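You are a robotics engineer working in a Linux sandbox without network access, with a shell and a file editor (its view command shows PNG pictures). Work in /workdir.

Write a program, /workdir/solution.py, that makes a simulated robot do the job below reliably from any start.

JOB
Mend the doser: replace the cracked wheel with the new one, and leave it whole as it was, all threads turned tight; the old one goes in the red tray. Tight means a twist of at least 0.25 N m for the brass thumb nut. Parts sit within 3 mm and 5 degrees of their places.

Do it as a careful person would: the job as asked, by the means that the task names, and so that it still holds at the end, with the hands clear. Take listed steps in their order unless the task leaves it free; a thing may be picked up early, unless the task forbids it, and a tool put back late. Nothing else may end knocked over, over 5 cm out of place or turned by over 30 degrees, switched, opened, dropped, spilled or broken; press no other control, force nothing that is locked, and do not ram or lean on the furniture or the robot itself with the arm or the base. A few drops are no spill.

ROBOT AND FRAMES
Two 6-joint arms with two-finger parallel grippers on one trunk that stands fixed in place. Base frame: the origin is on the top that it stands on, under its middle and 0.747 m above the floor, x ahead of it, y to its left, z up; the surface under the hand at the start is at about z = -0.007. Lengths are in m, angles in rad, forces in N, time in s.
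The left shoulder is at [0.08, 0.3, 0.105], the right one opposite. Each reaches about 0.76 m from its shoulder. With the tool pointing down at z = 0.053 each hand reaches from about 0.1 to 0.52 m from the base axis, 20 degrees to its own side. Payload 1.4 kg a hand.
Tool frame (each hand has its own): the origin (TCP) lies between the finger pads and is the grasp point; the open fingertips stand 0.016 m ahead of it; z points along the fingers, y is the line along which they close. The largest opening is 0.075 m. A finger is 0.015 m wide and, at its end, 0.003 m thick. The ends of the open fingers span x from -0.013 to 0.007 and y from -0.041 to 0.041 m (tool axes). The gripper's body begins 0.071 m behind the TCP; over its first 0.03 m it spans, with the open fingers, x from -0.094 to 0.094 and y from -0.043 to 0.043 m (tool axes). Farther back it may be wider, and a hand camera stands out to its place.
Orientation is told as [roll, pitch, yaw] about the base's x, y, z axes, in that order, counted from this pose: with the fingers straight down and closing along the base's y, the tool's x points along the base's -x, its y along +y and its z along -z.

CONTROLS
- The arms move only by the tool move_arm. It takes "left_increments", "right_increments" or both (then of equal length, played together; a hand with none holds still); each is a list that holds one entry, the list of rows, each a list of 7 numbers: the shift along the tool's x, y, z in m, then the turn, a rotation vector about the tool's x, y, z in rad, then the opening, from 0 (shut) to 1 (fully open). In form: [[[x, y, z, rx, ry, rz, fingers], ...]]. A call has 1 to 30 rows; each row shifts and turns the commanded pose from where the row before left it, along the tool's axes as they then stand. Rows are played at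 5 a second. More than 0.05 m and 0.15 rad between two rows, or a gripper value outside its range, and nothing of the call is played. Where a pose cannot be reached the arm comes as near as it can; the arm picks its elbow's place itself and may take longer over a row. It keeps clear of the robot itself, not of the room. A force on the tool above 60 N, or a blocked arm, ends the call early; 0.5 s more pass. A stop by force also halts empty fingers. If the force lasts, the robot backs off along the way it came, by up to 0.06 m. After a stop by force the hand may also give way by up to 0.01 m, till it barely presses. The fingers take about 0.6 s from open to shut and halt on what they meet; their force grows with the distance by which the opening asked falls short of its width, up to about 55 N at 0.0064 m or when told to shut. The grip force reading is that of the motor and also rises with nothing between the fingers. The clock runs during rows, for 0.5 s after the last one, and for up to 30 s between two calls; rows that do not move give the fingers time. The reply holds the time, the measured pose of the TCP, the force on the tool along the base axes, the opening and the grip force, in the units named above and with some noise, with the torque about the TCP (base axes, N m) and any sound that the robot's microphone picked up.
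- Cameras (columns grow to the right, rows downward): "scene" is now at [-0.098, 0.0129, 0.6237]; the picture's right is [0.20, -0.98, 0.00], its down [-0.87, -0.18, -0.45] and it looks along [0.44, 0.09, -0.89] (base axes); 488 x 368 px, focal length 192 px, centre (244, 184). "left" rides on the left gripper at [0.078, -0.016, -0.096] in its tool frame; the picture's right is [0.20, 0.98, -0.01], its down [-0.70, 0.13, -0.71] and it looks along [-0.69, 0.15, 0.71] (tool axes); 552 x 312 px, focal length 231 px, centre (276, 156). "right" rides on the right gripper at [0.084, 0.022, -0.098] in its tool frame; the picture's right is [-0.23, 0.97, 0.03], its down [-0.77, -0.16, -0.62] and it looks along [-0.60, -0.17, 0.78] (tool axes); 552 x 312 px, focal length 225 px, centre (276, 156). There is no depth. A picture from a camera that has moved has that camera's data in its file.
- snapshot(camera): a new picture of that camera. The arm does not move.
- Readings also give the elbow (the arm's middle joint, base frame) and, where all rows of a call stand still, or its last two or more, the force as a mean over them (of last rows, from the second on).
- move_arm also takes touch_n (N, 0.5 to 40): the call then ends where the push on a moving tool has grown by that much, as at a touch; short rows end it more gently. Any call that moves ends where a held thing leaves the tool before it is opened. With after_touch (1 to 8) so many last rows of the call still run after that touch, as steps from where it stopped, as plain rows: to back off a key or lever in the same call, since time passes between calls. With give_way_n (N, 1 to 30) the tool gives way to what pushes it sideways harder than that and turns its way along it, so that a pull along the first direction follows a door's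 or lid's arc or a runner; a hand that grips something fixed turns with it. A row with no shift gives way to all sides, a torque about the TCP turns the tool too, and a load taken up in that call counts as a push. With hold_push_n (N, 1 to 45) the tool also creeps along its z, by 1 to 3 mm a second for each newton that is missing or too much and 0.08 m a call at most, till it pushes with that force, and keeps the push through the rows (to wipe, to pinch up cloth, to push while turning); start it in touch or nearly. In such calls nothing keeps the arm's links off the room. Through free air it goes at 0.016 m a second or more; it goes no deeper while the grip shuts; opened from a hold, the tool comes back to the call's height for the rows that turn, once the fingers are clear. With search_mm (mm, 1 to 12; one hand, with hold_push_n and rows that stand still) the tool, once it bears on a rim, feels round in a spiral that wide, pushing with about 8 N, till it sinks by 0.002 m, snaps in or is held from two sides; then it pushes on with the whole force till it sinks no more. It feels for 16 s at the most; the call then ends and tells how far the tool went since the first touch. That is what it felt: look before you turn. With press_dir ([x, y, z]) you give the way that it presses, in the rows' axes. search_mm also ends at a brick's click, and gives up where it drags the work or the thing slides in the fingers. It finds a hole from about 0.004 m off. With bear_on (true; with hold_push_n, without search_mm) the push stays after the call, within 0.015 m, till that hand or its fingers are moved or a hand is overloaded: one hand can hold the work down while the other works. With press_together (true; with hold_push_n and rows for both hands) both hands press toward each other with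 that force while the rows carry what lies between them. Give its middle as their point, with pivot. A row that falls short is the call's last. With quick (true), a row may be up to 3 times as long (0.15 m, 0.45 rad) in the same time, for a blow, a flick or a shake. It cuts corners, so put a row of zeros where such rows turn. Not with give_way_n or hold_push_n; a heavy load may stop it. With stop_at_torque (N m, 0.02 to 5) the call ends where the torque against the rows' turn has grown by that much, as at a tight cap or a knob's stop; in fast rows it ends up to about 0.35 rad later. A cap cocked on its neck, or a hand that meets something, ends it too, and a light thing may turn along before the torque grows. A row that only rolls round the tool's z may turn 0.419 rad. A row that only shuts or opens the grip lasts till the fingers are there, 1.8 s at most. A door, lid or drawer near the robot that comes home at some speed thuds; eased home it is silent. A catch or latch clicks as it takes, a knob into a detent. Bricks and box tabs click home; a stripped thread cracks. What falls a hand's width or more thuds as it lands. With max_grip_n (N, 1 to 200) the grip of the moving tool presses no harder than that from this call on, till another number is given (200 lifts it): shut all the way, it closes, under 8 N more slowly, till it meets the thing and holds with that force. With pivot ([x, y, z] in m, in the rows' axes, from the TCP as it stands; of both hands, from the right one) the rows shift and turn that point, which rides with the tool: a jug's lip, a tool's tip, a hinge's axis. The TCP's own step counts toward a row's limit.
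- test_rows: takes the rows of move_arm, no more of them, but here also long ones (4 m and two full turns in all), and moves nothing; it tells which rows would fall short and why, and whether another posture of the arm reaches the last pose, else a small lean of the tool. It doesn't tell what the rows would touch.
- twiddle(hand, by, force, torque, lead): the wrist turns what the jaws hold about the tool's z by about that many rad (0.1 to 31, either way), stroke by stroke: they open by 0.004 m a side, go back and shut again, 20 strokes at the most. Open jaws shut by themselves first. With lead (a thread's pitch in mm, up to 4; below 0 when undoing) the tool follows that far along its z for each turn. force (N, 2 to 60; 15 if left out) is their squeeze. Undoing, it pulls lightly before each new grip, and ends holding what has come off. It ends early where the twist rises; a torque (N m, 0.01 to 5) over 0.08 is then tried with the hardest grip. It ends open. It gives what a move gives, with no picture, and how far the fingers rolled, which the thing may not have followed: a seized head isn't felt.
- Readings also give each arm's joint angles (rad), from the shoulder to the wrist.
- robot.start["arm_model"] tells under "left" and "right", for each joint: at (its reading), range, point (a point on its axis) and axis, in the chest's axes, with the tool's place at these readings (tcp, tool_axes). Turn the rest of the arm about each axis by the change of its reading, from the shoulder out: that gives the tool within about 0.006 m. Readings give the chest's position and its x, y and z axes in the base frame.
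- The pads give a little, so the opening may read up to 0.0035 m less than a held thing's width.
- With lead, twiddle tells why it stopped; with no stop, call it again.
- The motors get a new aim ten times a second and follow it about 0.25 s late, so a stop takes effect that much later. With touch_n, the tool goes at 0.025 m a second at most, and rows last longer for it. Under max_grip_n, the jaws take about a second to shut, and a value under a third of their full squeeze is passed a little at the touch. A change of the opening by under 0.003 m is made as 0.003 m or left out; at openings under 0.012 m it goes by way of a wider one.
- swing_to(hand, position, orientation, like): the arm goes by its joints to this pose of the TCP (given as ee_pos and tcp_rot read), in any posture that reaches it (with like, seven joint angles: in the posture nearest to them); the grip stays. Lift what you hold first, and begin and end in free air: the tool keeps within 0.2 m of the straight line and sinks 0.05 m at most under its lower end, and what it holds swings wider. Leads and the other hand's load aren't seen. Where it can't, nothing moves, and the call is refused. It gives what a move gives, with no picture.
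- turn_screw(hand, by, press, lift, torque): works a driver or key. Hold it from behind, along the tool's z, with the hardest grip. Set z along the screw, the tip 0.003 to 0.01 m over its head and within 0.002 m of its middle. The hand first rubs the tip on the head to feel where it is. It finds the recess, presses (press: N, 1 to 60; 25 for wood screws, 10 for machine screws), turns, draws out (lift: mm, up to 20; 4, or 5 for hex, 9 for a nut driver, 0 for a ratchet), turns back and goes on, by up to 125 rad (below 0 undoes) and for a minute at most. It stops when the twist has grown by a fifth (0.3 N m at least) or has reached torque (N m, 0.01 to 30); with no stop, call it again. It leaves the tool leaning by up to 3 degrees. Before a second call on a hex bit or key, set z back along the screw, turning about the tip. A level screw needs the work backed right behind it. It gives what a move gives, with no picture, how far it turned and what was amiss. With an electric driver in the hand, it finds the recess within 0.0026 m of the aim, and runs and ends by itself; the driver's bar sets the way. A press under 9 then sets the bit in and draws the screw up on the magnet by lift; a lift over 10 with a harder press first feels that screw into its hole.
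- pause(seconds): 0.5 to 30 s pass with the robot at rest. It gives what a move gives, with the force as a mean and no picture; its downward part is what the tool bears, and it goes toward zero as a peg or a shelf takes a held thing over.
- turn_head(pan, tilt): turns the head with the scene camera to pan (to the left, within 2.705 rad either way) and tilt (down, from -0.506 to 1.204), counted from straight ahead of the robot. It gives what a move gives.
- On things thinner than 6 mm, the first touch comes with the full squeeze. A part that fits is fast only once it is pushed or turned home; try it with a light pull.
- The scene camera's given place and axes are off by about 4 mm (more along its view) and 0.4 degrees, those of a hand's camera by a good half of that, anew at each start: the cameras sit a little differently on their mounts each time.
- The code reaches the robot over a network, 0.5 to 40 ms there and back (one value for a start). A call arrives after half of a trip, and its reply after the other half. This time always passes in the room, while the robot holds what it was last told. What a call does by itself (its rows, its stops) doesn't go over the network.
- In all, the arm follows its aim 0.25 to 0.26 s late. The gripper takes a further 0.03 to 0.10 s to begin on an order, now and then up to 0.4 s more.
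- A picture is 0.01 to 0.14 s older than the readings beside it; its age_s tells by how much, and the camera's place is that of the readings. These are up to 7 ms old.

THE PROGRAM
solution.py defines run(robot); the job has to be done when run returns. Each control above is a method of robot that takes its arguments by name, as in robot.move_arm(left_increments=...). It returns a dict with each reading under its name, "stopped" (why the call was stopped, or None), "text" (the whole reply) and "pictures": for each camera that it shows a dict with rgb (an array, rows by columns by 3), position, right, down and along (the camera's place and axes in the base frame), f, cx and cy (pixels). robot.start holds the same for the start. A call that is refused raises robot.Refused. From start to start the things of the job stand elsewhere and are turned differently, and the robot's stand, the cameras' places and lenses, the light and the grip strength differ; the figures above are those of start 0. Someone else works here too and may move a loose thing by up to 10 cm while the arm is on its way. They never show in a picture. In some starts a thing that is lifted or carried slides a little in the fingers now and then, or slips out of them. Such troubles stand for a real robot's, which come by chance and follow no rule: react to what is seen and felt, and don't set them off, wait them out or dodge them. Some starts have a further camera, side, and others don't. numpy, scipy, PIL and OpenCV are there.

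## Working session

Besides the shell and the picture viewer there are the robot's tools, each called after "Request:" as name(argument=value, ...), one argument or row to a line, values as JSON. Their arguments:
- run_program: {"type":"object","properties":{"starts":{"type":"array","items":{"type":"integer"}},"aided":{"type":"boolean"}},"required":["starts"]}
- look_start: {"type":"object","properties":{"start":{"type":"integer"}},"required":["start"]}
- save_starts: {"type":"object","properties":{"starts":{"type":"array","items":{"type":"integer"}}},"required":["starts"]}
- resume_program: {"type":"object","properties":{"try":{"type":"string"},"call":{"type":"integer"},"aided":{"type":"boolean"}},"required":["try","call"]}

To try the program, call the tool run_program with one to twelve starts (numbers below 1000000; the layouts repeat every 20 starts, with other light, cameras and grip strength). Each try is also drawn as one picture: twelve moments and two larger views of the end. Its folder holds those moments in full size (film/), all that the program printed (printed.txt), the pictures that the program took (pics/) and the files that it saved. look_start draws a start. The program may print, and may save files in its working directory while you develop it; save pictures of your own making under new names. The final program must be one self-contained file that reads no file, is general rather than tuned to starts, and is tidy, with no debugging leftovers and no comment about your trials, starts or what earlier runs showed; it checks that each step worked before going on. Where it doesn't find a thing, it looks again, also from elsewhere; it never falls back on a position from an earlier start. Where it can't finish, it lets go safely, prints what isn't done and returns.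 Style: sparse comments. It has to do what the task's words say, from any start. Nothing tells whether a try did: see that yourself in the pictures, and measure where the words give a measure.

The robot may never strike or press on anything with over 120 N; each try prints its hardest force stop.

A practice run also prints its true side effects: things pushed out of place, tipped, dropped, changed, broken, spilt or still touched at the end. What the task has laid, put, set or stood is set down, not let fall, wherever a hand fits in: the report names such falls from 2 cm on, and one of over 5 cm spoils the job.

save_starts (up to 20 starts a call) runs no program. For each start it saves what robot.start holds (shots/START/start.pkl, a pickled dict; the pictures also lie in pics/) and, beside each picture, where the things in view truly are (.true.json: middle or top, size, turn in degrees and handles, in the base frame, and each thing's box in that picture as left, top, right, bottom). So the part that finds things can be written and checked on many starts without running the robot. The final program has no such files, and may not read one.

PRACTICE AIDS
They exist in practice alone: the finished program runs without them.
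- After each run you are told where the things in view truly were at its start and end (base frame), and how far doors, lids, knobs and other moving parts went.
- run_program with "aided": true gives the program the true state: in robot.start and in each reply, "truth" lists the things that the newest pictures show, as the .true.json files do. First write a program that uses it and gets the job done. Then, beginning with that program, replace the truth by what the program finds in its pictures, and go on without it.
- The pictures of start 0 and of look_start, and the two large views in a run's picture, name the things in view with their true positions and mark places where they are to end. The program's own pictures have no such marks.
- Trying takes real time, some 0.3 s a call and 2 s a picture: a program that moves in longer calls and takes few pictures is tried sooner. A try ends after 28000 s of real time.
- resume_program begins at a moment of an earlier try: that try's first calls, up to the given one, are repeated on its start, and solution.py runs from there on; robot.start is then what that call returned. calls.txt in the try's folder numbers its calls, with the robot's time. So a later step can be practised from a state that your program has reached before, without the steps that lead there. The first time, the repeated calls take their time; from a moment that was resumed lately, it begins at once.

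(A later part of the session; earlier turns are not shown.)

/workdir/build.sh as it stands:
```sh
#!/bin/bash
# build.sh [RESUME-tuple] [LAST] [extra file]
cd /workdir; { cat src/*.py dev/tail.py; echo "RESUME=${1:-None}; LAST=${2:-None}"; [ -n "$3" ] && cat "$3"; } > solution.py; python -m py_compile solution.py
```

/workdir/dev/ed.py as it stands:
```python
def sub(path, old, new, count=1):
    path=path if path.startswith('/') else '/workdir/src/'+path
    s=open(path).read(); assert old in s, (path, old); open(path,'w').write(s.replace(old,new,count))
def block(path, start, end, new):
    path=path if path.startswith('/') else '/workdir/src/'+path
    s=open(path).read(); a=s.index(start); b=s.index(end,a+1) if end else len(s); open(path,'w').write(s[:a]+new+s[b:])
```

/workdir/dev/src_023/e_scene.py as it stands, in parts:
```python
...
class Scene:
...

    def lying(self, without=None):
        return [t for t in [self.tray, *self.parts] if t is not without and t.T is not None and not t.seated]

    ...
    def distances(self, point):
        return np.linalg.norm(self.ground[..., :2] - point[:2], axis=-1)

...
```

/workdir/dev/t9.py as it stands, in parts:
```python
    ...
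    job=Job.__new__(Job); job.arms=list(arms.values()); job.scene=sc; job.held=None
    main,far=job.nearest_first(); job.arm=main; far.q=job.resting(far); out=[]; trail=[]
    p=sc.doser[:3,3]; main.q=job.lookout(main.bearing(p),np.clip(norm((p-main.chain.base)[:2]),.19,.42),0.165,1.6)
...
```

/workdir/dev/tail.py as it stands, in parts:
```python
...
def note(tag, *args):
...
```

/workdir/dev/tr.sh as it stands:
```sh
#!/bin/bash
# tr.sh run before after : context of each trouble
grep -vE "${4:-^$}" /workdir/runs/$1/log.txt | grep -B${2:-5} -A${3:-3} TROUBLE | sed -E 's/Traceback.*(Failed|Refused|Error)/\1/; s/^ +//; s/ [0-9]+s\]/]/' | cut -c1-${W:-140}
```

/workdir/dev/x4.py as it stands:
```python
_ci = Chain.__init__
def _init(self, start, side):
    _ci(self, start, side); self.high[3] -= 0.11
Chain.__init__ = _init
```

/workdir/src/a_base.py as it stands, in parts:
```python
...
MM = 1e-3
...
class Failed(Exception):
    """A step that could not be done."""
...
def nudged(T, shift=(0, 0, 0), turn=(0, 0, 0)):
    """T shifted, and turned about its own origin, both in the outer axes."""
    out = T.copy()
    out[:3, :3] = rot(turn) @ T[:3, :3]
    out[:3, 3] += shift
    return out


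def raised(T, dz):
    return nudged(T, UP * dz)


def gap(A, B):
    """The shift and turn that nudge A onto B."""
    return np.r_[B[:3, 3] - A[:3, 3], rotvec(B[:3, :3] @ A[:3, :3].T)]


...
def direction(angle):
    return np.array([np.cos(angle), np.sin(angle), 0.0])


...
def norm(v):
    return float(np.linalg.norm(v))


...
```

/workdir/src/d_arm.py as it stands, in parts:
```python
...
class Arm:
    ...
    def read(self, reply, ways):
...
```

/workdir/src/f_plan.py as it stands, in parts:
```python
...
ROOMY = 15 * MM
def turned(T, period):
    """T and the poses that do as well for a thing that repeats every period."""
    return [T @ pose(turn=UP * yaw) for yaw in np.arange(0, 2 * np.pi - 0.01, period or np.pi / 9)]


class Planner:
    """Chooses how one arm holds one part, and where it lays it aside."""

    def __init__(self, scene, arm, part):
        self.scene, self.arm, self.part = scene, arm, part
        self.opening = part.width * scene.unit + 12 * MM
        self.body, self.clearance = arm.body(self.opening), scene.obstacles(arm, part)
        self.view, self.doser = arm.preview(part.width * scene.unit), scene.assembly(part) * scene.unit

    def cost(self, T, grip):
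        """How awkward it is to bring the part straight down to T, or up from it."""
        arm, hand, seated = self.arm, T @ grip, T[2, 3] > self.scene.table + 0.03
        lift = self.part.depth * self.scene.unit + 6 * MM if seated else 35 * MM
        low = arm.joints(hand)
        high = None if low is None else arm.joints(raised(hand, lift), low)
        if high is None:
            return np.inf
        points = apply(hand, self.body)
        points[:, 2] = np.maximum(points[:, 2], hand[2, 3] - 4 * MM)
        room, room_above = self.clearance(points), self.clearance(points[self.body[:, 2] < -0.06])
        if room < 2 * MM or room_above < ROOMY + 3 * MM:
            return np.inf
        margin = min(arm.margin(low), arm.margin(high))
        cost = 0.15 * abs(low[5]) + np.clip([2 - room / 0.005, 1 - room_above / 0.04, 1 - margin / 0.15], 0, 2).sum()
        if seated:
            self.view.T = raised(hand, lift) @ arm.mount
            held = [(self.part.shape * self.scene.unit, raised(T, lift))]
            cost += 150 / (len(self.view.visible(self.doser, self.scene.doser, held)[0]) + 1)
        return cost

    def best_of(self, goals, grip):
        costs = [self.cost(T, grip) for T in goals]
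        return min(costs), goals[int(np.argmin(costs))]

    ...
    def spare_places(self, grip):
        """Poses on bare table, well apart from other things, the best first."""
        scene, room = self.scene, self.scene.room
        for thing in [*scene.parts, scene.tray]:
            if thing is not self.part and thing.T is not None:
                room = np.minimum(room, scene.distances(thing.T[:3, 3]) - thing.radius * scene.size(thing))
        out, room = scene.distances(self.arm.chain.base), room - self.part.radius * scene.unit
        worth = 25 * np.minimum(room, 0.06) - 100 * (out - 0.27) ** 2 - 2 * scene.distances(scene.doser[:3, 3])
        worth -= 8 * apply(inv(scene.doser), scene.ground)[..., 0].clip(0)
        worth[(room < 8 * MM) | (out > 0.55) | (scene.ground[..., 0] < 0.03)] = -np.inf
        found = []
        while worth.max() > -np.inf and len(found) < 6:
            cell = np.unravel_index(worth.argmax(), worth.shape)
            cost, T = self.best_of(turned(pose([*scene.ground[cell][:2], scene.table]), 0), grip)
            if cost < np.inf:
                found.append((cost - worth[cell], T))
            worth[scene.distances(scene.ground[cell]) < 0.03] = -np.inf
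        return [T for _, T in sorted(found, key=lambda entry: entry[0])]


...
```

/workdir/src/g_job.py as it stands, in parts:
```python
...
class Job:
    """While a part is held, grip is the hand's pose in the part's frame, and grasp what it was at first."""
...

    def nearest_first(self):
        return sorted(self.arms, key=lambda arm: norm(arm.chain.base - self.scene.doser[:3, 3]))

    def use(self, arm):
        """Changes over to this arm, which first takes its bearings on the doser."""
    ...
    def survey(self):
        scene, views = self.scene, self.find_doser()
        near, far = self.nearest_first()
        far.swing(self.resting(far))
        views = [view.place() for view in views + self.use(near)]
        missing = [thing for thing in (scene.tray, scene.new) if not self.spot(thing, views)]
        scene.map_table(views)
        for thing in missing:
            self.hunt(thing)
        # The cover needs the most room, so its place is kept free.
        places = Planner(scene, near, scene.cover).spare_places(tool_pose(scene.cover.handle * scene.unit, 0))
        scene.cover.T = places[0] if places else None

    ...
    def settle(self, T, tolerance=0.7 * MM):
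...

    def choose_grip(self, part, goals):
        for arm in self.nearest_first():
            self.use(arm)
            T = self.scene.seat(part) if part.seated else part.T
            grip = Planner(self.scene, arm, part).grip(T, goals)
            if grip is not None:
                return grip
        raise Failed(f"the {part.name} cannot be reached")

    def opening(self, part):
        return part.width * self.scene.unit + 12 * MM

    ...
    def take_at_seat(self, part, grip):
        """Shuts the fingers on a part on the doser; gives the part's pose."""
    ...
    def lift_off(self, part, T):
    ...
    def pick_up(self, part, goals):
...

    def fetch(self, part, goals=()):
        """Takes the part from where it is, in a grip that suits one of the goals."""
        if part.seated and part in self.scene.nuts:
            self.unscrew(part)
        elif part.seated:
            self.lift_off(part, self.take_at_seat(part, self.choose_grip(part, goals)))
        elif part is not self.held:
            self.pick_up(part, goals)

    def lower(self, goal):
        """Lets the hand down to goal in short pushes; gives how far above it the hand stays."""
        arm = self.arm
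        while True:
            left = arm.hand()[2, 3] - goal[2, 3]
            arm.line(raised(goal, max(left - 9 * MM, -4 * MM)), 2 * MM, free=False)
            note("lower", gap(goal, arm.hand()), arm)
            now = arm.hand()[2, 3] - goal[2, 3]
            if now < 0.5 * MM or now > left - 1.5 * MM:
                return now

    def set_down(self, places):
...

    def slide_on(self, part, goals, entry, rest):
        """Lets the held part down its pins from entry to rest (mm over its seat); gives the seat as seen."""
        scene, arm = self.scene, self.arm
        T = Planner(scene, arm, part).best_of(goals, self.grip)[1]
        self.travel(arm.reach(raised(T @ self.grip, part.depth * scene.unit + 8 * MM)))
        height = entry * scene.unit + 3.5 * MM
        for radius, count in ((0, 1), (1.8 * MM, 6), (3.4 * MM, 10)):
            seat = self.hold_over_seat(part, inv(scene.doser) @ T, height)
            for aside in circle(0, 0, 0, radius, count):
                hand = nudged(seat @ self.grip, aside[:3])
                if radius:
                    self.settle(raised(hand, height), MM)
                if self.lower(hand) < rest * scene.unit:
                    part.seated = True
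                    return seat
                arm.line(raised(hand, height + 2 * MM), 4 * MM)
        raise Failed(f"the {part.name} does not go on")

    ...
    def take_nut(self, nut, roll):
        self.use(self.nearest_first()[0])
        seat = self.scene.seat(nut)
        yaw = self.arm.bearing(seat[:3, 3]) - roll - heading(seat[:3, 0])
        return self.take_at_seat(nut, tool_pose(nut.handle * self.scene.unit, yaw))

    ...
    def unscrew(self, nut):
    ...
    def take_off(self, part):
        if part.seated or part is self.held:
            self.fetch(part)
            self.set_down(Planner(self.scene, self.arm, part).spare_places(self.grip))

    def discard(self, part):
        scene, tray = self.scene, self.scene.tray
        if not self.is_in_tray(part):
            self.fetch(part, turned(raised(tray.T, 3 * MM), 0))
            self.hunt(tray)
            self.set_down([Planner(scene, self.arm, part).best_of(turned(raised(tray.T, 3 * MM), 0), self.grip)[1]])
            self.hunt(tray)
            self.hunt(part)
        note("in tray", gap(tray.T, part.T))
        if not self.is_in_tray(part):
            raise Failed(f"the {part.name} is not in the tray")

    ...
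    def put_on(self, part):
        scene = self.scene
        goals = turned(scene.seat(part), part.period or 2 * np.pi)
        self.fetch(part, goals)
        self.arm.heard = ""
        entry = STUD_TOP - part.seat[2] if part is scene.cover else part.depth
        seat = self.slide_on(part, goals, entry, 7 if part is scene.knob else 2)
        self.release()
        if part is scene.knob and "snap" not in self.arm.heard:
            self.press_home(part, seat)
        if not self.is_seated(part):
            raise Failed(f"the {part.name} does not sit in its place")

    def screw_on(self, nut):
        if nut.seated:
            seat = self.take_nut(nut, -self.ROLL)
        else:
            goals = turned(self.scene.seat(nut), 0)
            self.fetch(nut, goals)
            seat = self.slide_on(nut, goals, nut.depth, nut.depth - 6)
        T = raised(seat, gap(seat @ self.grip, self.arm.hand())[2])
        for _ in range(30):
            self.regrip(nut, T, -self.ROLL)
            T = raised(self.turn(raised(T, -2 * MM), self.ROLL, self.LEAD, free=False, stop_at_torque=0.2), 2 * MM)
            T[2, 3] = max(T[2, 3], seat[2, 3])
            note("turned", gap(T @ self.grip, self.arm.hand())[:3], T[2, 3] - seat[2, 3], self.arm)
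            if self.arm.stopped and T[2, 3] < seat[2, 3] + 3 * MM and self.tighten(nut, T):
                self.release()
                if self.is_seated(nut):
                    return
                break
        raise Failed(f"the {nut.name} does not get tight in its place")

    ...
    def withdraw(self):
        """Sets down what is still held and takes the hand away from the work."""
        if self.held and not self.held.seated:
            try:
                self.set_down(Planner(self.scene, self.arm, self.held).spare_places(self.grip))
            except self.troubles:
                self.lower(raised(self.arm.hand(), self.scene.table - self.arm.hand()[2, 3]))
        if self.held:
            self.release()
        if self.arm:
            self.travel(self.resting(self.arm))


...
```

Request:
resume_program(
  try="023_start32",
  call=408,
  aided=true,
)

```text
start 32: the program ran to its end; ended at 674 s after 91 calls; force stops 0; side effects: none; picture: runs/026_start32/film.png
truly, at the start (base frame, m): doser cover middle [0.38, 0.162, 0.089], turned -141.0 degrees; brass thumb nut middle [0.438, 0.211, 0.075], turned -141.0 degrees; black doser knob middle [0.379, 0.163, 0.096], turned -141.0 degrees; cracked wheel middle [0.379, 0.163, 0.067], turned -141.0 degrees; red tray top [0.564, 0.38, -0.001], turned -146.0 degrees; red tray middle [0.564, 0.38, 0.007], turned -146.0 degrees; leaflet middle [0.647, -0.019, 0.119], turned -138.0 degrees
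truly, at the end (base frame, m): new wheel middle [0.38, 0.163, 0.067], turned 40.0 degrees; doser cover middle [0.38, 0.162, 0.089], turned -141.0 degrees; brass thumb nut middle [0.32, 0.114, 0.075], turned 133.0 degrees; cracked wheel middle [0.564, 0.379, 0.015], turned -116.0 degrees; red tray middle [0.566, 0.377, 0.007], turned -146.0 degrees
The doser is mended.
calls 91 pics 6 clock 673.9 real 114
```

```bash
cd /workdir; python dev/sm.py '026_start32' 2>&1 | tail -1; cat >> dev/x4.py <<'EOF'
_hos = Job.hold_over_seat
BIAS = {}
def _hold(self, part, goal, height):
    b = BIAS.setdefault(part.name, 2.5 * MM * direction(np.random.default_rng(int(abs(self.arm.q[0]) * 1e6)).uniform(0, 6.28)))
    seat = nudged(_hos(self, part, goal, height), b); self.settle(raised(seat, height) @ self.grip)
    return seat
Job.hold_over_seat = _hold
EOF
./build.sh None None dev/x4.py; cat dev/sm.py
```

```text
026_start32 sc9(low 4.1 over2 tw 30 43 48 54)
# per-step summary of a run's log
import sys,re,glob
for run in [r for a in sys.argv[1:] for r in sorted(glob.glob('/workdir/runs/'+a))]:
    L=open(run+'/log.txt').read().split('=== step'); out=[]
    for s in L[1:]:
        n=lambda k:len(re.findall(r'\] '+k,s)); k=int(s.split()[0])
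        if k in(1,2): out.append('un%d'%n('pulled'))
        if k in(7,8):
            low=re.findall(r'lower \[\s*\S+ \S+ (\S+)',s); tw=re.findall(r'twist (\S+)',s)
            out.append('sc%d(low %s over%d tw %s)'%(n('turned'),low[-1] if low else '-',n('over'),' '.join('%.0f'%(float(t)/10) for t in tw)))
        if k in(5,6,9): out.append('over%d/low%d'%(n('over'),n('lower')))
    print(run[14:],' '.join(out))
```

Request:
run_program(
  starts=[41,46,51,59,52,35],
  aided=true,
)

```text
start 41: the program ran to its end; ended at 1150 s after 959 calls; force stops 0; side effects: none; picture: runs/027_start41/film.png
truly, at the start (base frame, m): new wheel middle [0.37, -0.314, 0.01], turned 57.0 degrees; leaflet middle [0.609, 0.066, 0.134], turned -69.0 degrees
truly, at the end (base frame, m): new wheel middle [0.312, -0.056, 0.064], turned 97.0 degrees; doser cover middle [0.313, -0.055, 0.086], turned -83.0 degrees; brass thumb nut middle [0.304, 0.018, 0.072], turned 96.0 degrees; black doser knob middle [0.313, -0.056, 0.092], turned -83.0 degrees; cracked wheel middle [0.253, 0.207, 0.014], turned -82.0 degrees; red tray top [0.255, 0.205, -0.002], turned -92.0 degrees; red tray middle [0.255, 0.205, 0.007], turned -92.0 degrees
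The doser is mended.
calls 959 pics 81 clock 1150.4 real 1283

start 46: the program ran to its end; ended at 917 s after 727 calls; force stops 0; side effects: none; picture: runs/027_start46/film.png
truly, at the start (base frame, m): new wheel middle [0.106, -0.11, 0.01], turned -8.0 degrees; doser cover middle [0.378, 0.149, 0.091], turned -136.0 degrees; brass thumb nut middle [0.434, 0.205, 0.076], turned -136.0 degrees; brass thumb nut middle [0.322, 0.095, 0.076], turned -136.0 degrees; black doser knob middle [0.378, 0.15, 0.097], turned -136.0 degrees; cracked wheel middle [0.378, 0.15, 0.067], turned -136.0 degrees; red tray top [0.545, 0.34, -0.002], turned -130.0 degrees; red tray middle [0.545, 0.34, 0.006], turned -130.0 degrees; leaflet middle [0.528, -0.153, 0.127], turned -129.0 degrees
truly, at the end (base frame, m): new wheel middle [0.378, 0.15, 0.067], turned 104.0 degrees; doser cover middle [0.378, 0.15, 0.091], turned -135.0 degrees; brass thumb nut middle [0.434, 0.205, 0.076], turned -59.0 degrees; brass thumb nut middle [0.322, 0.095, 0.076], turned -156.0 degrees; black doser knob middle [0.378, 0.15, 0.097], turned -136.0 degrees; cracked wheel middle [0.548, 0.34, 0.014], turned -80.0 degrees; red tray top [0.545, 0.34, -0.002], turned -130.0 degrees; leaflet middle [0.528, -0.153, 0.127], turned -129.0 degrees; red tray middle [0.545, 0.34, 0.006], turned -130.0 degrees; sealed noodle cup middle [0.057, -0.683, 0.304], turned -133.0 degrees
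The doser is mended.
calls 727 pics 72 clock 917.0 real 995

start 51: the program ran to its end; ended at 1033 s after 860 calls; force stops 0; side effects: none; picture: runs/027_start51/film.png
truly, at the start (base frame, m): red tray top [0.264, 0.181, -0.003], turned -81.0 degrees; red tray middle [0.264, 0.181, 0.006], turned -81.0 degrees; leaflet middle [0.598, -0.022, 0.132], turned -94.0 degrees
truly, at the end (base frame, m): new wheel middle [0.312, -0.068, 0.068], turned 95.0 degrees; doser cover middle [0.313, -0.068, 0.092], turned -85.0 degrees; brass thumb nut middle [0.306, 0.012, 0.077], turned -62.0 degrees; black doser knob middle [0.313, -0.068, 0.099], turned -85.0 degrees; cracked wheel middle [0.263, 0.185, 0.014], turned -70.0 degrees; red tray top [0.264, 0.181, -0.003], turned -81.0 degrees; red tray middle [0.264, 0.181, 0.006], turned -81.0 degrees
Trouble: the cover does not go on.
The doser is mended.
calls 860 pics 89 clock 1032.6 real 1138

start 59: the program ran to its end; ended at 840 s after 677 calls; force stops 0; side effects: none; picture: runs/027_start59/film.png
truly, at the start (base frame, m): new wheel middle [0.339, -0.438, 0.007], turned -7.0 degrees; doser cover middle [0.341, -0.097, 0.087], turned -84.0 degrees; brass thumb nut middle [0.333, -0.019, 0.073], turned -84.0 degrees; brass thumb nut middle [0.349, -0.175, 0.073], turned -84.0 degrees; black doser knob middle [0.341, -0.097, 0.094], turned -84.0 degrees; cracked wheel middle [0.341, -0.097, 0.064], turned -84.0 degrees; red tray top [0.298, 0.19, -0.006], turned -67.0 degrees; red tray middle [0.298, 0.19, 0.003], turned -67.0 degrees; leaflet middle [0.612, -0.082, 0.119], turned -66.0 degrees
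truly, at the end (base frame, m): new wheel middle [0.341, -0.098, 0.064], turned 36.0 degrees; doser cover middle [0.341, -0.097, 0.087], turned -84.0 degrees; brass thumb nut middle [0.333, -0.019, 0.073], turned 178.0 degrees; brass thumb nut middle [0.349, -0.175, 0.073], turned -140.0 degrees; black doser knob middle [0.341, -0.097, 0.094], turned -81.0 degrees; cracked wheel middle [0.3, 0.194, 0.011], turned -56.0 degrees; red tray top [0.298, 0.19, -0.006], turned -67.0 degrees; red tray middle [0.298, 0.19, 0.003], turned -67.0 degrees
The doser is mended.
calls 677 pics 73 clock 840.5 real 916

start 52: the program ran to its end; ended at 664 s after 529 calls; force stops 0; side effects: none; picture: runs/027_start52/film.png
truly, at the start (base frame, m): doser cover middle [0.38, 0.162, 0.089], turned -141.0 degrees; brass thumb nut middle [0.438, 0.211, 0.075], turned -141.0 degrees; black doser knob middle [0.379, 0.163, 0.096], turned -141.0 degrees; cracked wheel middle [0.379, 0.163, 0.067], turned -141.0 degrees; red tray top [0.564, 0.38, -0.001], turned -146.0 degrees; red tray middle [0.564, 0.38, 0.007], turned -146.0 degrees; leaflet middle [0.647, -0.019, 0.119], turned -138.0 degrees
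truly, at the end (base frame, m): new wheel middle [0.38, 0.162, 0.067], turned -80.0 degrees; doser cover middle [0.38, 0.162, 0.089], turned -141.0 degrees; brass thumb nut middle [0.07, -0.032, 0.003], turned 108.0 degrees; brass thumb nut middle [0.196, 0.155, 0.003], turned 108.0 degrees; black doser knob middle [0.188, 0.067, 0.007], turned 170.0 degrees; cracked wheel middle [0.562, 0.381, 0.015], turned -76.0 degrees; red tray top [0.564, 0.38, -0.001], turned -146.0 degrees; red tray middle [0.564, 0.38, 0.007], turned -146.0 degrees
Trouble: the left thumb nut cannot be reached.
Trouble: the left thumb nut cannot be reached.
Trouble: the left thumb nut cannot be reached.
Trouble: the left thumb nut cannot be reached.
Trouble: the left thumb nut cannot be reached.
Stopped: five tries with the left thumb nut came to nothing.
Not done: screw tight the left thumb nut; screw tight the right thumb nut; put on the knob.
calls 529 pics 127 clock 663.6 real 667

start 35: the program ran to its end; ended at 1031 s after 839 calls; force stops 0; side effects: none; picture: runs/027_start35/film.png
truly, at the start (base frame, m): new wheel middle [0.175, -0.033, 0.013], turned -115.0 degrees; doser cover middle [0.306, 0.103, 0.089], turned -137.0 degrees; brass thumb nut middle [0.36, 0.155, 0.075], turned -137.0 degrees; brass thumb nut middle [0.251, 0.053, 0.075], turned -137.0 degrees; black doser knob middle [0.306, 0.104, 0.095], turned -137.0 degrees; cracked wheel middle [0.306, 0.104, 0.067], turned -137.0 degrees; red tray top [0.48, 0.292, 0.001], turned -147.0 degrees; red tray middle [0.48, 0.292, 0.009], turned -147.0 degrees; leaflet middle [0.559, -0.068, 0.132], turned -130.0 degrees
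truly, at the end (base frame, m): new wheel middle [0.305, 0.104, 0.067], turned -77.0 degrees; doser cover middle [0.306, 0.103, 0.089], turned -137.0 degrees; brass thumb nut middle [0.36, 0.155, 0.075], turned 116.0 degrees; brass thumb nut middle [0.251, 0.053, 0.075], turned 160.0 degrees; black doser knob middle [0.306, 0.104, 0.095], turned -139.0 degrees; cracked wheel middle [0.484, 0.292, 0.017], turned -77.0 degrees; red tray top [0.48, 0.292, 0.001], turned -147.0 degrees; red tray middle [0.48, 0.292, 0.009], turned -147.0 degrees; leaflet middle [0.559, -0.068, 0.132], turned -130.0 degrees
Trouble: the right thumb nut does not go on.
The doser is mended.
calls 839 pics 79 clock 1030.8 real 1108
```

```bash
cd /workdir/dev; cat moved.py; python moved.py '02[0-7]_*' 2>&1 | cut -c1-200 | tail -30; python sm.py '027_*' | cut -c1-200
```

```text
import pickle,sys,numpy as np
for run in sys.argv[1:]:
    V=pickle.load(open(run+'/views.pkl','rb')); last={}; out=[]
    for v in V:
        for t in v['truth']:
            n=t['name']
            if n in('leaflet','red tray','new wheel','black doser knob'):
                if n in last and t['centre'][2]<0.2 and (n=='leaflet' or max(t['centre'][2],last[n][1]['centre'][2])<0.018) and np.linalg.norm(np.subtract(t['centre'],last[n][1]['centre'])[:2])>0.004: out.append('%s %d-%d %dmm %ddeg'%(n,last[n][0],v['call'],1e3*np.linalg.norm(np.subtract(t['centre'],last[n][1]['centre'])),t['yaw']-last[n][1]['yaw']))
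                last[n]=(v['call'],t)
    print(run,out)
Traceback (most recent call last):
  File "/workdir/dev/moved.py", line 3, in <module>
    V=pickle.load(open(run+'/views.pkl','rb')); last={}; out=[]
                  ~~~~^^^^^^^^^^^^^^^^^^^^^^^
FileNotFoundError: [Errno 2] No such file or directory: '02[0-7]_*/views.pkl'
027_start35 un13 un13 over4/low11 over6/low13 sc13(low 6.9 over3 tw 36 45 55) sc13(low 6.9 over12 tw 28 40 45 42 44 48 65) over4/low9
027_start41 un12 un12 over8/low33 over4/low7 sc11(low 6.3 over7 tw 22 36 34 45 54) sc12(low 5.5 over9 tw 35 38 47 56) over6/low27
027_start46 un10 un10 over4/low14 over6/low25 sc10(low 5.3 over3 tw 27 30 32 46 62) sc10(low 6.3 over7 tw 13 19 25 29 37 47 51) over5/low13
027_start51 un9 un9 over2/low8 over15/low48 sc9(low 4.3 over7 tw 33 37 43 47 53) sc9(low 5. over9 tw 27 29 38 40 42 51) over4/low13
027_start52 un9 un9 over8/low13 over6/low9 sc0(low - over0 tw )
027_start59 un9 un9 over2/low7 over6/low28 sc9(low 5.2 over8 tw 13 27 37 46 55) sc9(low 3.9 over5 tw 25 37 39 59) over5/low11
```

```bash
cd /workdir/runs; python ../dev/moved.py 019_* 02[037]_* 2>&1 | cut -c1-220 | tail -30
```

```text
019_start0 []
019_start1 []
019_start2 []
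019_start3 ['leaflet 218-220 34mm 11deg']
019_start5 []
019_start6 []
019_start7 []
019_start8 []
Traceback (most recent call last):
  File "/workdir/runs/../dev/moved.py", line 3, in <module>
    V=pickle.load(open(run+'/views.pkl','rb')); last={}; out=[]
                  ~~~~^^^^^^^^^^^^^^^^^^^^^^^
FileNotFoundError: [Errno 2] No such file or directory: '020_start1/views.pkl'
```

```bash
cd /workdir/runs; python ../dev/moved.py 02[37]_* 2>&1 | cut -c1-220 | tail -30; for r in 023_*; do grep -H Trouble $r/printed.txt; done; cd ../dev; W=120 ./tr.sh 023_start22 6 10 settle;  W=120 ./tr.sh 023_start32 6 3 settle
```

```text
023_start22 []
023_start23 []
023_start24 []
023_start28 []
023_start29 []
023_start30 []
023_start31 []
023_start32 []
023_start33 []
023_start34 []
027_start35 []
027_start41 []
027_start46 []
027_start51 []
027_start52 []
027_start59 []
023_start22/printed.txt:Trouble: the left arm was stopped: stopped in row 11 (left hand): the held thing left the tool; the commanded pose is now the measured one.
023_start23/printed.txt:Trouble: something is in the hand's way.
023_start23/printed.txt:Trouble: something is in the hand's way.
023_start23/printed.txt:Trouble: the left arm was stopped: out of reach.
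023_start32/printed.txt:Trouble: the right thumb nut does not go on.
[213] pulled [-0.2 0.2 0.5] F[ -5. 0.8 -12.4] T[-35. -44. 6.] w23.7
[217] closed 23.7 [ 0.2 -0.2 -0.7 2.2 -5.8 -2263.5]
[219] pulled [ 0.1 -0.1 8.2] F[-0.9 0.5 -2.5] T[-4. -6. -2.] w23.7
[220] lift 0 [-1. 0.3 8.8 0. 0.1 -0.9] F[-1. 0.6 -3.1] T[-6. -4. 2.] w23.7
[221] held 0.84/32/0.7 0.88/32/0.4 0.84/32/0.7 [ -0.1 -0.1 0. -11.4 2.9 -0. ]
[222] TEXT ['stopped in row 11 (left hand): the held thing left the tool; the commanded pose is now the measured one']
[222] TROUBLE Failed: the left arm was stopped: stopped in row 11 (left hand): the held thing left the tool; the command
[225] spot red tray 0.72/99/1.6
[227] spot new wheel 0.74/211/1.1 0.20/205/2.7
[229] spot left thumb nut 0.81/64/0.5 0.81/55/0.5 0.52/31/1.3
[231] spot right thumb nut 0.77/63/0.2 0.82/32/0.9 0.27/52/2.6
[233] spot knob 0.67/82/0.6
[233] === step 3 take_off cover
[235] doser 0.52/291/0.8 [ 1. -0.1 -0. -0.5 -2.9 0.1]
[240] closed 38.1 [ 0.1 0.1 1.3 0.3 -0.3 0.6]
[241] lift 0 [-0.8 0.2 8.3 1. 3.8 0. ] F[-2.1 1.1 -3.5] T[-3. 0. -5.] w38.1
[242] lift 0 [-0.9 0.2 17. 1. 4. 0. ] F[-1.9 0.4 -3.8] T[-2. -5. -3.] w38.1
[509] over [ 0.1 0.4 -2.6 -8.7 1.1 -9.4]
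[514] held 0.88/31/0.6 0.91/31/0.3 0.88/31/0.6 [ 0.3 0.6 0.2 -0.6 0.2 -0. ]
[514] doser 0.65/316/1.2 [ 0.6 -0.5 0.1 1.5 -2.7 2.7]
[514] over [-0.7 0.1 0.1 0.7 -2.3 -0.1]
[515] lower [ 1.6 -1.3 18. -4.3 -12.2 -0.6] F[ 3.7 -1.8 3.9] T[ 6. 2. -2.] w23.4
[516] lower [ 2.1 -0.4 17.7 -15.1 -8.8 -4.9] F[ 3.1 -2.1 9.5] T[14. 2. 4.] w23.4
[517] TROUBLE Failed: the right thumb nut does not go on
[520] spot red tray 0.87/98/1.9 0.32/93/3.7 0.24/63/1.7
[522] spot cracked wheel 0.75/159/2.3
[524] spot knob 0.77/80/2.6 0.36/80/1.6 0.09/67/2.4
```

```bash
cd /workdir/dev; cat > e_.py <<'EOF'
from ed import *
sub('g_job.py','''    def nearest_first(self):
        return sorted(self.arms, key=lambda arm: norm(arm.chain.base - self.scene.doser[:3, 3]))

''','')
sub('g_job.py','self.nearest_first()','self.scene.nearest_first()',9)
sub('g_job.py','near, far = self.scene.nearest_first()','near, far = scene.nearest_first()')
sub('e_scene.py','''    def lying(self''','''    def nearest_first(self):
        return sorted(self.arms, key=lambda arm: norm(arm.chain.base - self.doser[:3, 3]))

    def lying(self''')
sub('f_plan.py','''    """Chooses how one arm holds one part, and where it lays it aside."""

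    def __init__(self, scene, arm, part):
        self.scene, self.arm, self.part = scene, arm, part
''','''    """Chooses how one arm holds one part and where it lays it aside, if wary with room to spare."""

    def __init__(self, scene, arm, part, wary=True):
        self.scene, self.arm, self.part = scene, arm, part
        self.least = (2 * MM, ROOMY + 3 * MM, 0.05) if wary else (-2 * MM, 8 * MM, 0)
''')
sub('f_plan.py','''        if room < 2 * MM or room_above < ROOMY + 3 * MM:
            return np.inf
        margin = min(arm.margin(low), arm.margin(high))
''','''        margin = min(arm.margin(low), arm.margin(high))
        if np.less((room, room_above, margin), self.least).any():
            return np.inf
''')
sub('f_plan.py','''        out, room = scene.distances(self.arm.chain.base), room - self.part.radius * scene.unit
''','''        room = room - self.part.radius * scene.unit
        out = np.maximum(*[scene.distances(arm.chain.base) for arm in (self.arm, scene.nearest_first()[0])])
''')
block('g_job.py','    def choose_grip(','    def opening(','''    def choose_grip(self, part, goals):
        """A grip that suits one of the goals or, failing that, any grip."""
        for arm in self.scene.nearest_first():
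            self.use(arm)
            for aims, wary in ((goals, True), (goals, False), ((), False)):
                grip = Planner(self.scene, arm, part, wary).grip(self.scene.seat(part) if part.seated else part.T, aims)
                if grip is not None:
                    return grip
        raise Failed(f"the {part.name} cannot be reached")

''')
block('g_job.py','    def fetch(','    def lower(','''    def take(self, part, goals=()):
        if part.seated and part in self.scene.nuts:
            self.unscrew(part)
        elif part.seated:
            self.lift_off(part, self.take_at_seat(part, self.choose_grip(part, goals)))
        elif part is not self.held:
            self.pick_up(part, goals)

    def fetch(self, part, goals):
        """Takes the part, anew if the grip suits none of the goals; gives the goal that suits best."""
        for _ in range(3):
            self.take(part, goals)
            cost, goal = Planner(self.scene, self.arm, part, False).best_of(goals, self.grip)
            note("cost", cost / 1000)
            if cost < np.inf:
                return goal
            self.lay_aside(goals)
        raise Failed(f"no grip on the {part.name} suits its place")

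    def lay_aside(self, goals=()):
        planner = Planner(self.scene, self.arm, self.held)
        places = planner.spare_places(self.grip)
        self.set_down(sorted(places, key=lambda T: planner.grip(T, goals) is None) if goals else places)

''')
sub('g_job.py','''    def slide_on(self, part, goals, entry, rest):
        """Lets the held part down its pins from entry to rest (mm over its seat); gives the seat as seen."""
        scene, arm = self.scene, self.arm
        T = Planner(scene, arm, part).best_of(goals, self.grip)[1]
''','''    def slide_on(self, part, period, entry, rest):
        """Lets a part down its pins from entry to rest (mm over its seat); gives the seat as seen."""
        T = self.fetch(part, turned(self.scene.seat(part), period))
        scene, arm, self.arm.heard = self.scene, self.arm, ""
''')
sub('g_job.py','((0, 1), (1.8 * MM, 6), (3.4 * MM, 10))','((0, 1), (1.4 * MM, 6), (2.6 * MM, 10), (3.8 * MM, 14))')
sub('g_job.py','''            self.fetch(part)
            self.set_down(Planner(self.scene, self.arm, part).spare_places(self.grip))
''','''            self.take(part)
            self.lay_aside()
''')
sub('g_job.py','''        scene, tray = self.scene, self.scene.tray
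''','''        tray = self.scene.tray
''')
sub('g_job.py','''            self.fetch(part, turned(raised(tray.T, 3 * MM), 0))
''','''            self.take(part, turned(raised(tray.T, 3 * MM), 0))
''')
sub('g_job.py','''[Planner(scene, self.arm, part).best_of(turned(raised(tray.T, 3 * MM), 0), self.grip)[1]]''','''[self.fetch(part, turned(raised(tray.T, 3 * MM), 0))]''')
sub('g_job.py','''        goals = turned(scene.seat(part), part.period or 2 * np.pi)
        self.fetch(part, goals)
        self.arm.heard = ""
''','')
sub('g_job.py','self.slide_on(part, goals, entry','self.slide_on(part, part.period or 2 * np.pi, entry')
block('g_job.py','''        if nut.seated:
            seat = self.take_nut(nut, -self.ROLL)''','        T = raised(seat, gap(','''        seat = self.take_nut(nut, -self.ROLL) if nut.seated else self.slide_on(nut, 0, nut.depth, nut.depth - 6)
''')
sub('g_job.py','self.set_down(Planner(self.scene, self.arm, self.held).spare_places(self.grip))','self.lay_aside()')
sub('/workdir/dev/t9.py','job.nearest_first()','sc.nearest_first()')
EOF
python e_.py; cd ..; ./build.sh; cat > dev/ev.py <<'EOF'
# troubles and last words of runs
import sys,glob,re
for run in [r for a in sys.argv[1:] for r in sorted(glob.glob('/workdir/runs/'+a))]:
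    L=open(run+'/log.txt').read()
    print(run[14:], 'cost',' '.join(re.findall(r'\] cost (\S+)',L)), '| seat',' '.join(re.findall(r'off seat \S+ (\S+?)/',L)),'| lying',' '.join(re.findall(r'lying (\S+?)/',L)),'| push',' '.join(re.findall(r'pushed (\S+)',L)[-1:]),'snap' if 'snap' in L else 'NOSNAP')
EOF
```

```text
(no output)
```

Request:
run_program(
  starts=[100,101,103,105,106,107,112,115,116,117,118,119],
  aided=true,
)

```text
start 100: the program ran to its end; ended at 708 s after 514 calls; force stops 0; side effects: none; picture: runs/028_start100/film.png
truly, at the start (base frame, m): new wheel middle [0.154, -0.008, 0.009], turned 24.0 degrees; doser cover middle [0.304, 0.076, 0.088], turned -134.0 degrees; brass thumb nut middle [0.357, 0.131, 0.074], turned -134.0 degrees; brass thumb nut middle [0.25, 0.021, 0.074], turned -134.0 degrees; black doser knob middle [0.304, 0.076, 0.094], turned -134.0 degrees; cracked wheel middle [0.304, 0.076, 0.065], turned -134.0 degrees; red tray top [0.477, 0.322, -0.003], turned -132.0 degrees; red tray middle [0.477, 0.322, 0.006], turned -132.0 degrees; leaflet middle [0.599, -0.124, 0.13], turned -137.0 degrees
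truly, at the end (base frame, m): new wheel middle [0.304, 0.076, 0.065], turned 46.0 degrees; doser cover middle [0.303, 0.076, 0.088], turned -134.0 degrees; brass thumb nut middle [0.357, 0.131, 0.074], turned 174.0 degrees; brass thumb nut middle [0.25, 0.021, 0.074], turned 146.0 degrees; black doser knob middle [0.304, 0.076, 0.094], turned -135.0 degrees; cracked wheel middle [0.478, 0.322, 0.013], turned -42.0 degrees; red tray top [0.475, 0.322, -0.003], turned -132.0 degrees; red tray middle [0.475, 0.322, 0.006], turned -132.0 degrees; leaflet middle [0.599, -0.124, 0.13], turned -137.0 degrees
The doser is mended.
calls 514 pics 59 clock 707.6 real 779

start 101: the program ran to its end; ended at 845 s after 624 calls; force stops 0; side effects: none; picture: runs/028_start101/film.png
truly, at the start (base frame, m): new wheel middle [0.37, -0.314, 0.01], turned 57.0 degrees; red tray top [0.255, 0.205, -0.002], turned -92.0 degrees; red tray middle [0.255, 0.205, 0.007], turned -92.0 degrees; leaflet middle [0.609, 0.066, 0.134], turned -69.0 degrees
truly, at the end (base frame, m): new wheel middle [0.313, -0.056, 0.064], turned 37.0 degrees; doser cover middle [0.313, -0.056, 0.086], turned -83.0 degrees; brass thumb nut middle [0.304, 0.018, 0.072], turned -70.0 degrees; black doser knob middle [0.313, -0.056, 0.092], turned -82.0 degrees; cracked wheel middle [0.254, 0.205, 0.014], turned -62.0 degrees; red tray top [0.255, 0.205, -0.002], turned -92.0 degrees; red tray middle [0.255, 0.205, 0.007], turned -92.0 degrees
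Trouble: something is in the hand's way.
The doser is mended.
calls 624 pics 66 clock 845.0 real 949

start 103: the program ran to its end; ended at 849 s after 587 calls; force stops 0; side effects: none; picture: runs/028_start103/film.png
truly, at the start (base frame, m): doser cover middle [0.199, 0.229, 0.087], turned -97.0 degrees; red tray top [0.232, 0.502, -0.005], turned -96.0 degrees; leaflet middle [0.481, 0.301, 0.131], turned -111.0 degrees; red tray middle [0.232, 0.502, 0.003], turned -96.0 degrees; sealed noodle cup middle [0.471, -0.622, 0.301], turned -95.0 degrees
truly, at the end (base frame, m): new wheel middle [0.199, 0.229, 0.064], turned -157.0 degrees; doser cover middle [0.199, 0.228, 0.087], turned -97.0 degrees; brass thumb nut middle [0.189, 0.151, 0.073], turned -113.0 degrees; black doser knob middle [0.067, 0.116, 0.003], turned 10.0 degrees; cracked wheel middle [0.231, 0.499, 0.012], turned -46.0 degrees; red tray top [0.232, 0.502, -0.005], turned -96.0 degrees; red tray middle [0.232, 0.502, 0.003], turned -96.0 degrees; leaflet middle [0.481, 0.301, 0.131], turned -111.0 degrees; sealed noodle cup middle [0.471, -0.622, 0.301], turned -95.0 degrees; sealed noodle cup middle [0.451, -0.788, 0.301], turned -95.0 degrees
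Trouble: the left arm was stopped: out of reach.
Trouble: the left arm was stopped: out of reach.
Trouble: the left arm was stopped: out of reach.
Trouble: the left arm was stopped: out of reach.
Trouble: the left arm was stopped: out of reach.
Stopped: five tries with the knob came to nothing.
Not done: put on the knob.
calls 587 pics 69 clock 848.8 real 903

start 105: the program ran to its end; ended at 706 s after 514 calls; force stops 0; side effects: none; picture: runs/028_start105/film.png
truly, at the start (base frame, m): new wheel middle [0.353, -0.131, 0.014], turned 57.0 degrees; doser cover middle [0.31, -0.322, 0.091], turned 142.0 degrees; brass thumb nut middle [0.37, -0.369, 0.077], turned 142.0 degrees; black doser knob middle [0.31, -0.322, 0.097], turned 142.0 degrees; cracked wheel middle [0.31, -0.322, 0.069], turned 142.0 degrees; red tray top [0.569, -0.465, 0.002], turned 137.0 degrees; red tray middle [0.569, -0.465, 0.01], turned 137.0 degrees; leaflet middle [0.209, -0.623, 0.127], turned 137.0 degrees
truly, at the end (base frame, m): new wheel middle [0.311, -0.322, 0.069], turned 82.0 degrees; doser cover middle [0.31, -0.322, 0.091], turned 141.0 degrees; brass thumb nut middle [0.37, -0.369, 0.077], turned 125.0 degrees; brass thumb nut middle [0.251, -0.275, 0.077], turned 146.0 degrees; black doser knob middle [0.31, -0.322, 0.097], turned 141.0 degrees; cracked wheel middle [0.573, -0.467, 0.018], turned -93.0 degrees; red tray top [0.569, -0.465, 0.002], turned 137.0 degrees; leaflet middle [0.209, -0.623, 0.127], turned 137.0 degrees; red tray middle [0.569, -0.465, 0.01], turned 137.0 degrees
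The doser is mended.
calls 514 pics 61 clock 705.8 real 791

start 106: the program ran to its end; ended at 722 s after 554 calls; force stops 0; side effects: none; picture: runs/028_start106/film.png
truly, at the start (base frame, m): doser cover middle [0.378, 0.149, 0.091], turned -136.0 degrees; brass thumb nut middle [0.434, 0.205, 0.076], turned -136.0 degrees; black doser knob middle [0.378, 0.15, 0.097], turned -136.0 degrees; cracked wheel middle [0.378, 0.15, 0.067], turned -136.0 degrees; red tray top [0.545, 0.34, -0.002], turned -130.0 degrees; red tray middle [0.545, 0.34, 0.006], turned -130.0 degrees; leaflet middle [0.528, -0.153, 0.127], turned -129.0 degrees
truly, at the end (base frame, m): new wheel middle [0.378, 0.15, 0.067], turned 105.0 degrees; doser cover middle [0.379, 0.15, 0.091], turned -136.0 degrees; brass thumb nut middle [0.434, 0.205, 0.076], turned -51.0 degrees; brass thumb nut middle [0.322, 0.095, 0.076], turned -175.0 degrees; black doser knob middle [0.378, 0.15, 0.097], turned -129.0 degrees; cracked wheel middle [0.545, 0.34, 0.014], turned -80.0 degrees; red tray top [0.545, 0.34, -0.002], turned -130.0 degrees; leaflet middle [0.528, -0.153, 0.127], turned -129.0 degrees; red tray middle [0.545, 0.34, 0.006], turned -130.0 degrees
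The doser is mended.
calls 554 pics 65 clock 722.3 real 833

start 107: the program ran to its end; ended at 786 s after 576 calls; force stops 0; side effects: none; picture: runs/028_start107/film.png
truly, at the start (base frame, m): doser cover middle [0.308, 0.166, 0.09], turned -137.0 degrees; brass thumb nut middle [0.364, 0.219, 0.075], turned -137.0 degrees; cracked wheel middle [0.307, 0.166, 0.066], turned -137.0 degrees; red tray top [0.474, 0.396, -0.002], turned -147.0 degrees; red tray middle [0.474, 0.396, 0.006], turned -147.0 degrees; leaflet middle [0.597, 0.036, 0.118], turned -134.0 degrees
truly, at the end (base frame, m): new wheel middle [0.307, 0.166, 0.066], turned -137.0 degrees; doser cover middle [0.307, 0.166, 0.09], turned -137.0 degrees; brass thumb nut middle [0.364, 0.219, 0.075], turned 87.0 degrees; brass thumb nut middle [0.25, 0.113, 0.075], turned 91.0 degrees; black doser knob middle [0.307, 0.166, 0.096], turned -137.0 degrees; cracked wheel middle [0.474, 0.398, 0.014], turned -35.0 degrees; red tray top [0.474, 0.397, -0.002], turned -147.0 degrees; red tray middle [0.474, 0.397, 0.006], turned -147.0 degrees
The doser is mended.
calls 576 pics 60 clock 786.2 real 868

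start 112: the program ran to its end; ended at 739 s after 559 calls; force stops 0; side effects: none; picture: runs/028_start112/film.png
truly, at the start (base frame, m): new wheel middle [0.116, -0.113, 0.011], turned 164.0 degrees; doser cover middle [0.38, 0.162, 0.089], turned -141.0 degrees; brass thumb nut middle [0.438, 0.211, 0.075], turned -141.0 degrees; brass thumb nut middle [0.32, 0.114, 0.075], turned -141.0 degrees; black doser knob middle [0.379, 0.163, 0.096], turned -141.0 degrees; cracked wheel middle [0.379, 0.163, 0.067], turned -141.0 degrees; red tray top [0.564, 0.38, -0.001], turned -146.0 degrees; red tray middle [0.564, 0.38, 0.007], turned -146.0 degrees; leaflet middle [0.647, -0.019, 0.119], turned -138.0 degrees
truly, at the end (base frame, m): new wheel middle [0.379, 0.162, 0.067], turned 40.0 degrees; doser cover middle [0.379, 0.162, 0.089], turned -141.0 degrees; brass thumb nut middle [0.438, 0.211, 0.075], turned 82.0 degrees; brass thumb nut middle [0.32, 0.114, 0.075], turned 150.0 degrees; black doser knob middle [0.379, 0.163, 0.096], turned -140.0 degrees; cracked wheel middle [0.564, 0.378, 0.015], turned -117.0 degrees; red tray top [0.564, 0.38, -0.001], turned -146.0 degrees; red tray middle [0.564, 0.38, 0.007], turned -146.0 degrees
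The doser is mended.
calls 559 pics 61 clock 739.5 real 857

start 115: the program ran to its end; ended at 888 s after 670 calls; force stops 0; side effects: none; picture: runs/028_start115/film.png
truly, at the start (base frame, m): doser cover middle [0.306, 0.103, 0.089], turned -137.0 degrees; brass thumb nut middle [0.36, 0.155, 0.075], turned -137.0 degrees; red tray top [0.48, 0.292, 0.001], turned -147.0 degrees; red tray middle [0.48, 0.292, 0.009], turned -147.0 degrees; leaflet middle [0.559, -0.068, 0.132], turned -130.0 degrees
truly, at the end (base frame, m): new wheel middle [0.305, 0.104, 0.067], turned -76.0 degrees; doser cover middle [0.306, 0.103, 0.089], turned -137.0 degrees; brass thumb nut middle [0.36, 0.155, 0.075], turned 137.0 degrees; brass thumb nut middle [0.251, 0.053, 0.075], turned 149.0 degrees; black doser knob middle [0.306, 0.104, 0.095], turned -136.0 degrees; cracked wheel middle [0.482, 0.291, 0.017], turned -97.0 degrees; red tray top [0.48, 0.292, 0.001], turned -147.0 degrees; red tray middle [0.48, 0.292, 0.009], turned -147.0 degrees; leaflet middle [0.559, -0.068, 0.132], turned -130.0 degrees
The doser is mended.
calls 670 pics 62 clock 888.1 real 1009

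start 116: the program ran to its end; ended at 780 s after 571 calls; force stops 0; side effects: none; picture: runs/028_start116/film.png
truly, at the start (base frame, m): doser cover middle [0.343, 0.206, 0.09], turned -128.0 degrees; brass thumb nut middle [0.39, 0.265, 0.076], turned -128.0 degrees; black doser knob middle [0.343, 0.206, 0.097], turned -128.0 degrees; cracked wheel middle [0.343, 0.206, 0.068], turned -128.0 degrees; red tray top [0.492, 0.425, 0.001], turned -129.0 degrees; red tray middle [0.492, 0.425, 0.009], turned -129.0 degrees; leaflet middle [0.539, 0.03, 0.126], turned -149.0 degrees
truly, at the end (base frame, m): new wheel middle [0.343, 0.206, 0.068], turned 52.0 degrees; doser cover middle [0.343, 0.206, 0.09], turned -128.0 degrees; brass thumb nut middle [0.39, 0.265, 0.076], turned 102.0 degrees; brass thumb nut middle [0.296, 0.146, 0.076], turned 129.0 degrees; black doser knob middle [0.343, 0.206, 0.097], turned -129.0 degrees; cracked wheel middle [0.493, 0.427, 0.017], turned -138.0 degrees; red tray top [0.492, 0.425, 0.001], turned -129.0 degrees; red tray middle [0.492, 0.425, 0.009], turned -129.0 degrees; sealed noodle cup middle [0.13, -0.661, 0.307], turned -126.0 degrees
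The doser is mended.
calls 571 pics 66 clock 779.9 real 890

start 117: the program ran to its end; ended at 711 s after 528 calls; force stops 0; side effects: none; picture: runs/028_start117/film.png
truly, at the start (base frame, m): new wheel middle [0.395, -0.307, 0.009], turned -93.0 degrees; leaflet middle [0.573, -0.066, 0.121], turned -76.0 degrees
truly, at the end (base frame, m): new wheel middle [0.281, -0.098, 0.066], turned -85.0 degrees; doser cover middle [0.282, -0.097, 0.089], turned -85.0 degrees; brass thumb nut middle [0.274, -0.02, 0.074], turned 118.0 degrees; black doser knob middle [0.281, -0.098, 0.095], turned -84.0 degrees; cracked wheel middle [0.249, 0.192, 0.013], turned -69.0 degrees; red tray top [0.248, 0.187, -0.003], turned -80.0 degrees; red tray middle [0.248, 0.187, 0.005], turned -80.0 degrees
The doser is mended.
calls 528 pics 64 clock 710.6 real 790

start 118: the program ran to its end; ended at 772 s after 541 calls; force stops 0; side effects: none; picture: runs/028_start118/film.png
truly, at the start (base frame, m): new wheel middle [0.306, -0.392, 0.007], turned 127.0 degrees; leaflet middle [0.574, -0.125, 0.125], turned -83.0 degrees
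truly, at the end (base frame, m): new wheel middle [0.292, -0.089, 0.063], turned 157.0 degrees; doser cover middle [0.292, -0.09, 0.087], turned -83.0 degrees; brass thumb nut middle [0.282, -0.012, 0.072], turned -60.0 degrees; black doser knob middle [0.292, -0.09, 0.093], turned -83.0 degrees; cracked wheel middle [0.219, 0.182, 0.011], turned -66.0 degrees; red tray top [0.22, 0.18, -0.006], turned -76.0 degrees; red tray middle [0.22, 0.18, 0.003], turned -76.0 degrees
Trouble: something lies under the cracked wheel.
The doser is mended.
calls 541 pics 67 clock 772.4 real 834

start 119: the program ran to its end; ended at 714 s after 544 calls; force stops 0; side effects: none; picture: runs/028_start119/film.png
truly, at the start (base frame, m): new wheel middle [0.339, -0.438, 0.007], turned -7.0 degrees; doser cover middle [0.341, -0.097, 0.087], turned -84.0 degrees; brass thumb nut middle [0.349, -0.175, 0.073], turned -84.0 degrees; cracked wheel middle [0.341, -0.097, 0.064], turned -84.0 degrees; red tray top [0.298, 0.19, -0.006], turned -67.0 degrees; red tray middle [0.298, 0.19, 0.003], turned -67.0 degrees; leaflet middle [0.612, -0.082, 0.119], turned -66.0 degrees
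truly, at the end (base frame, m): new wheel middle [0.341, -0.097, 0.064], turned 36.0 degrees; doser cover middle [0.342, -0.098, 0.087], turned -84.0 degrees; brass thumb nut middle [0.333, -0.019, 0.073], turned -31.0 degrees; cracked wheel middle [0.297, 0.191, 0.011], turned -37.0 degrees; red tray top [0.298, 0.19, -0.006], turned -67.0 degrees; red tray middle [0.298, 0.19, 0.003], turned -67.0 degrees
The doser is mended.
calls 544 pics 64 clock 714.2 real 807
```

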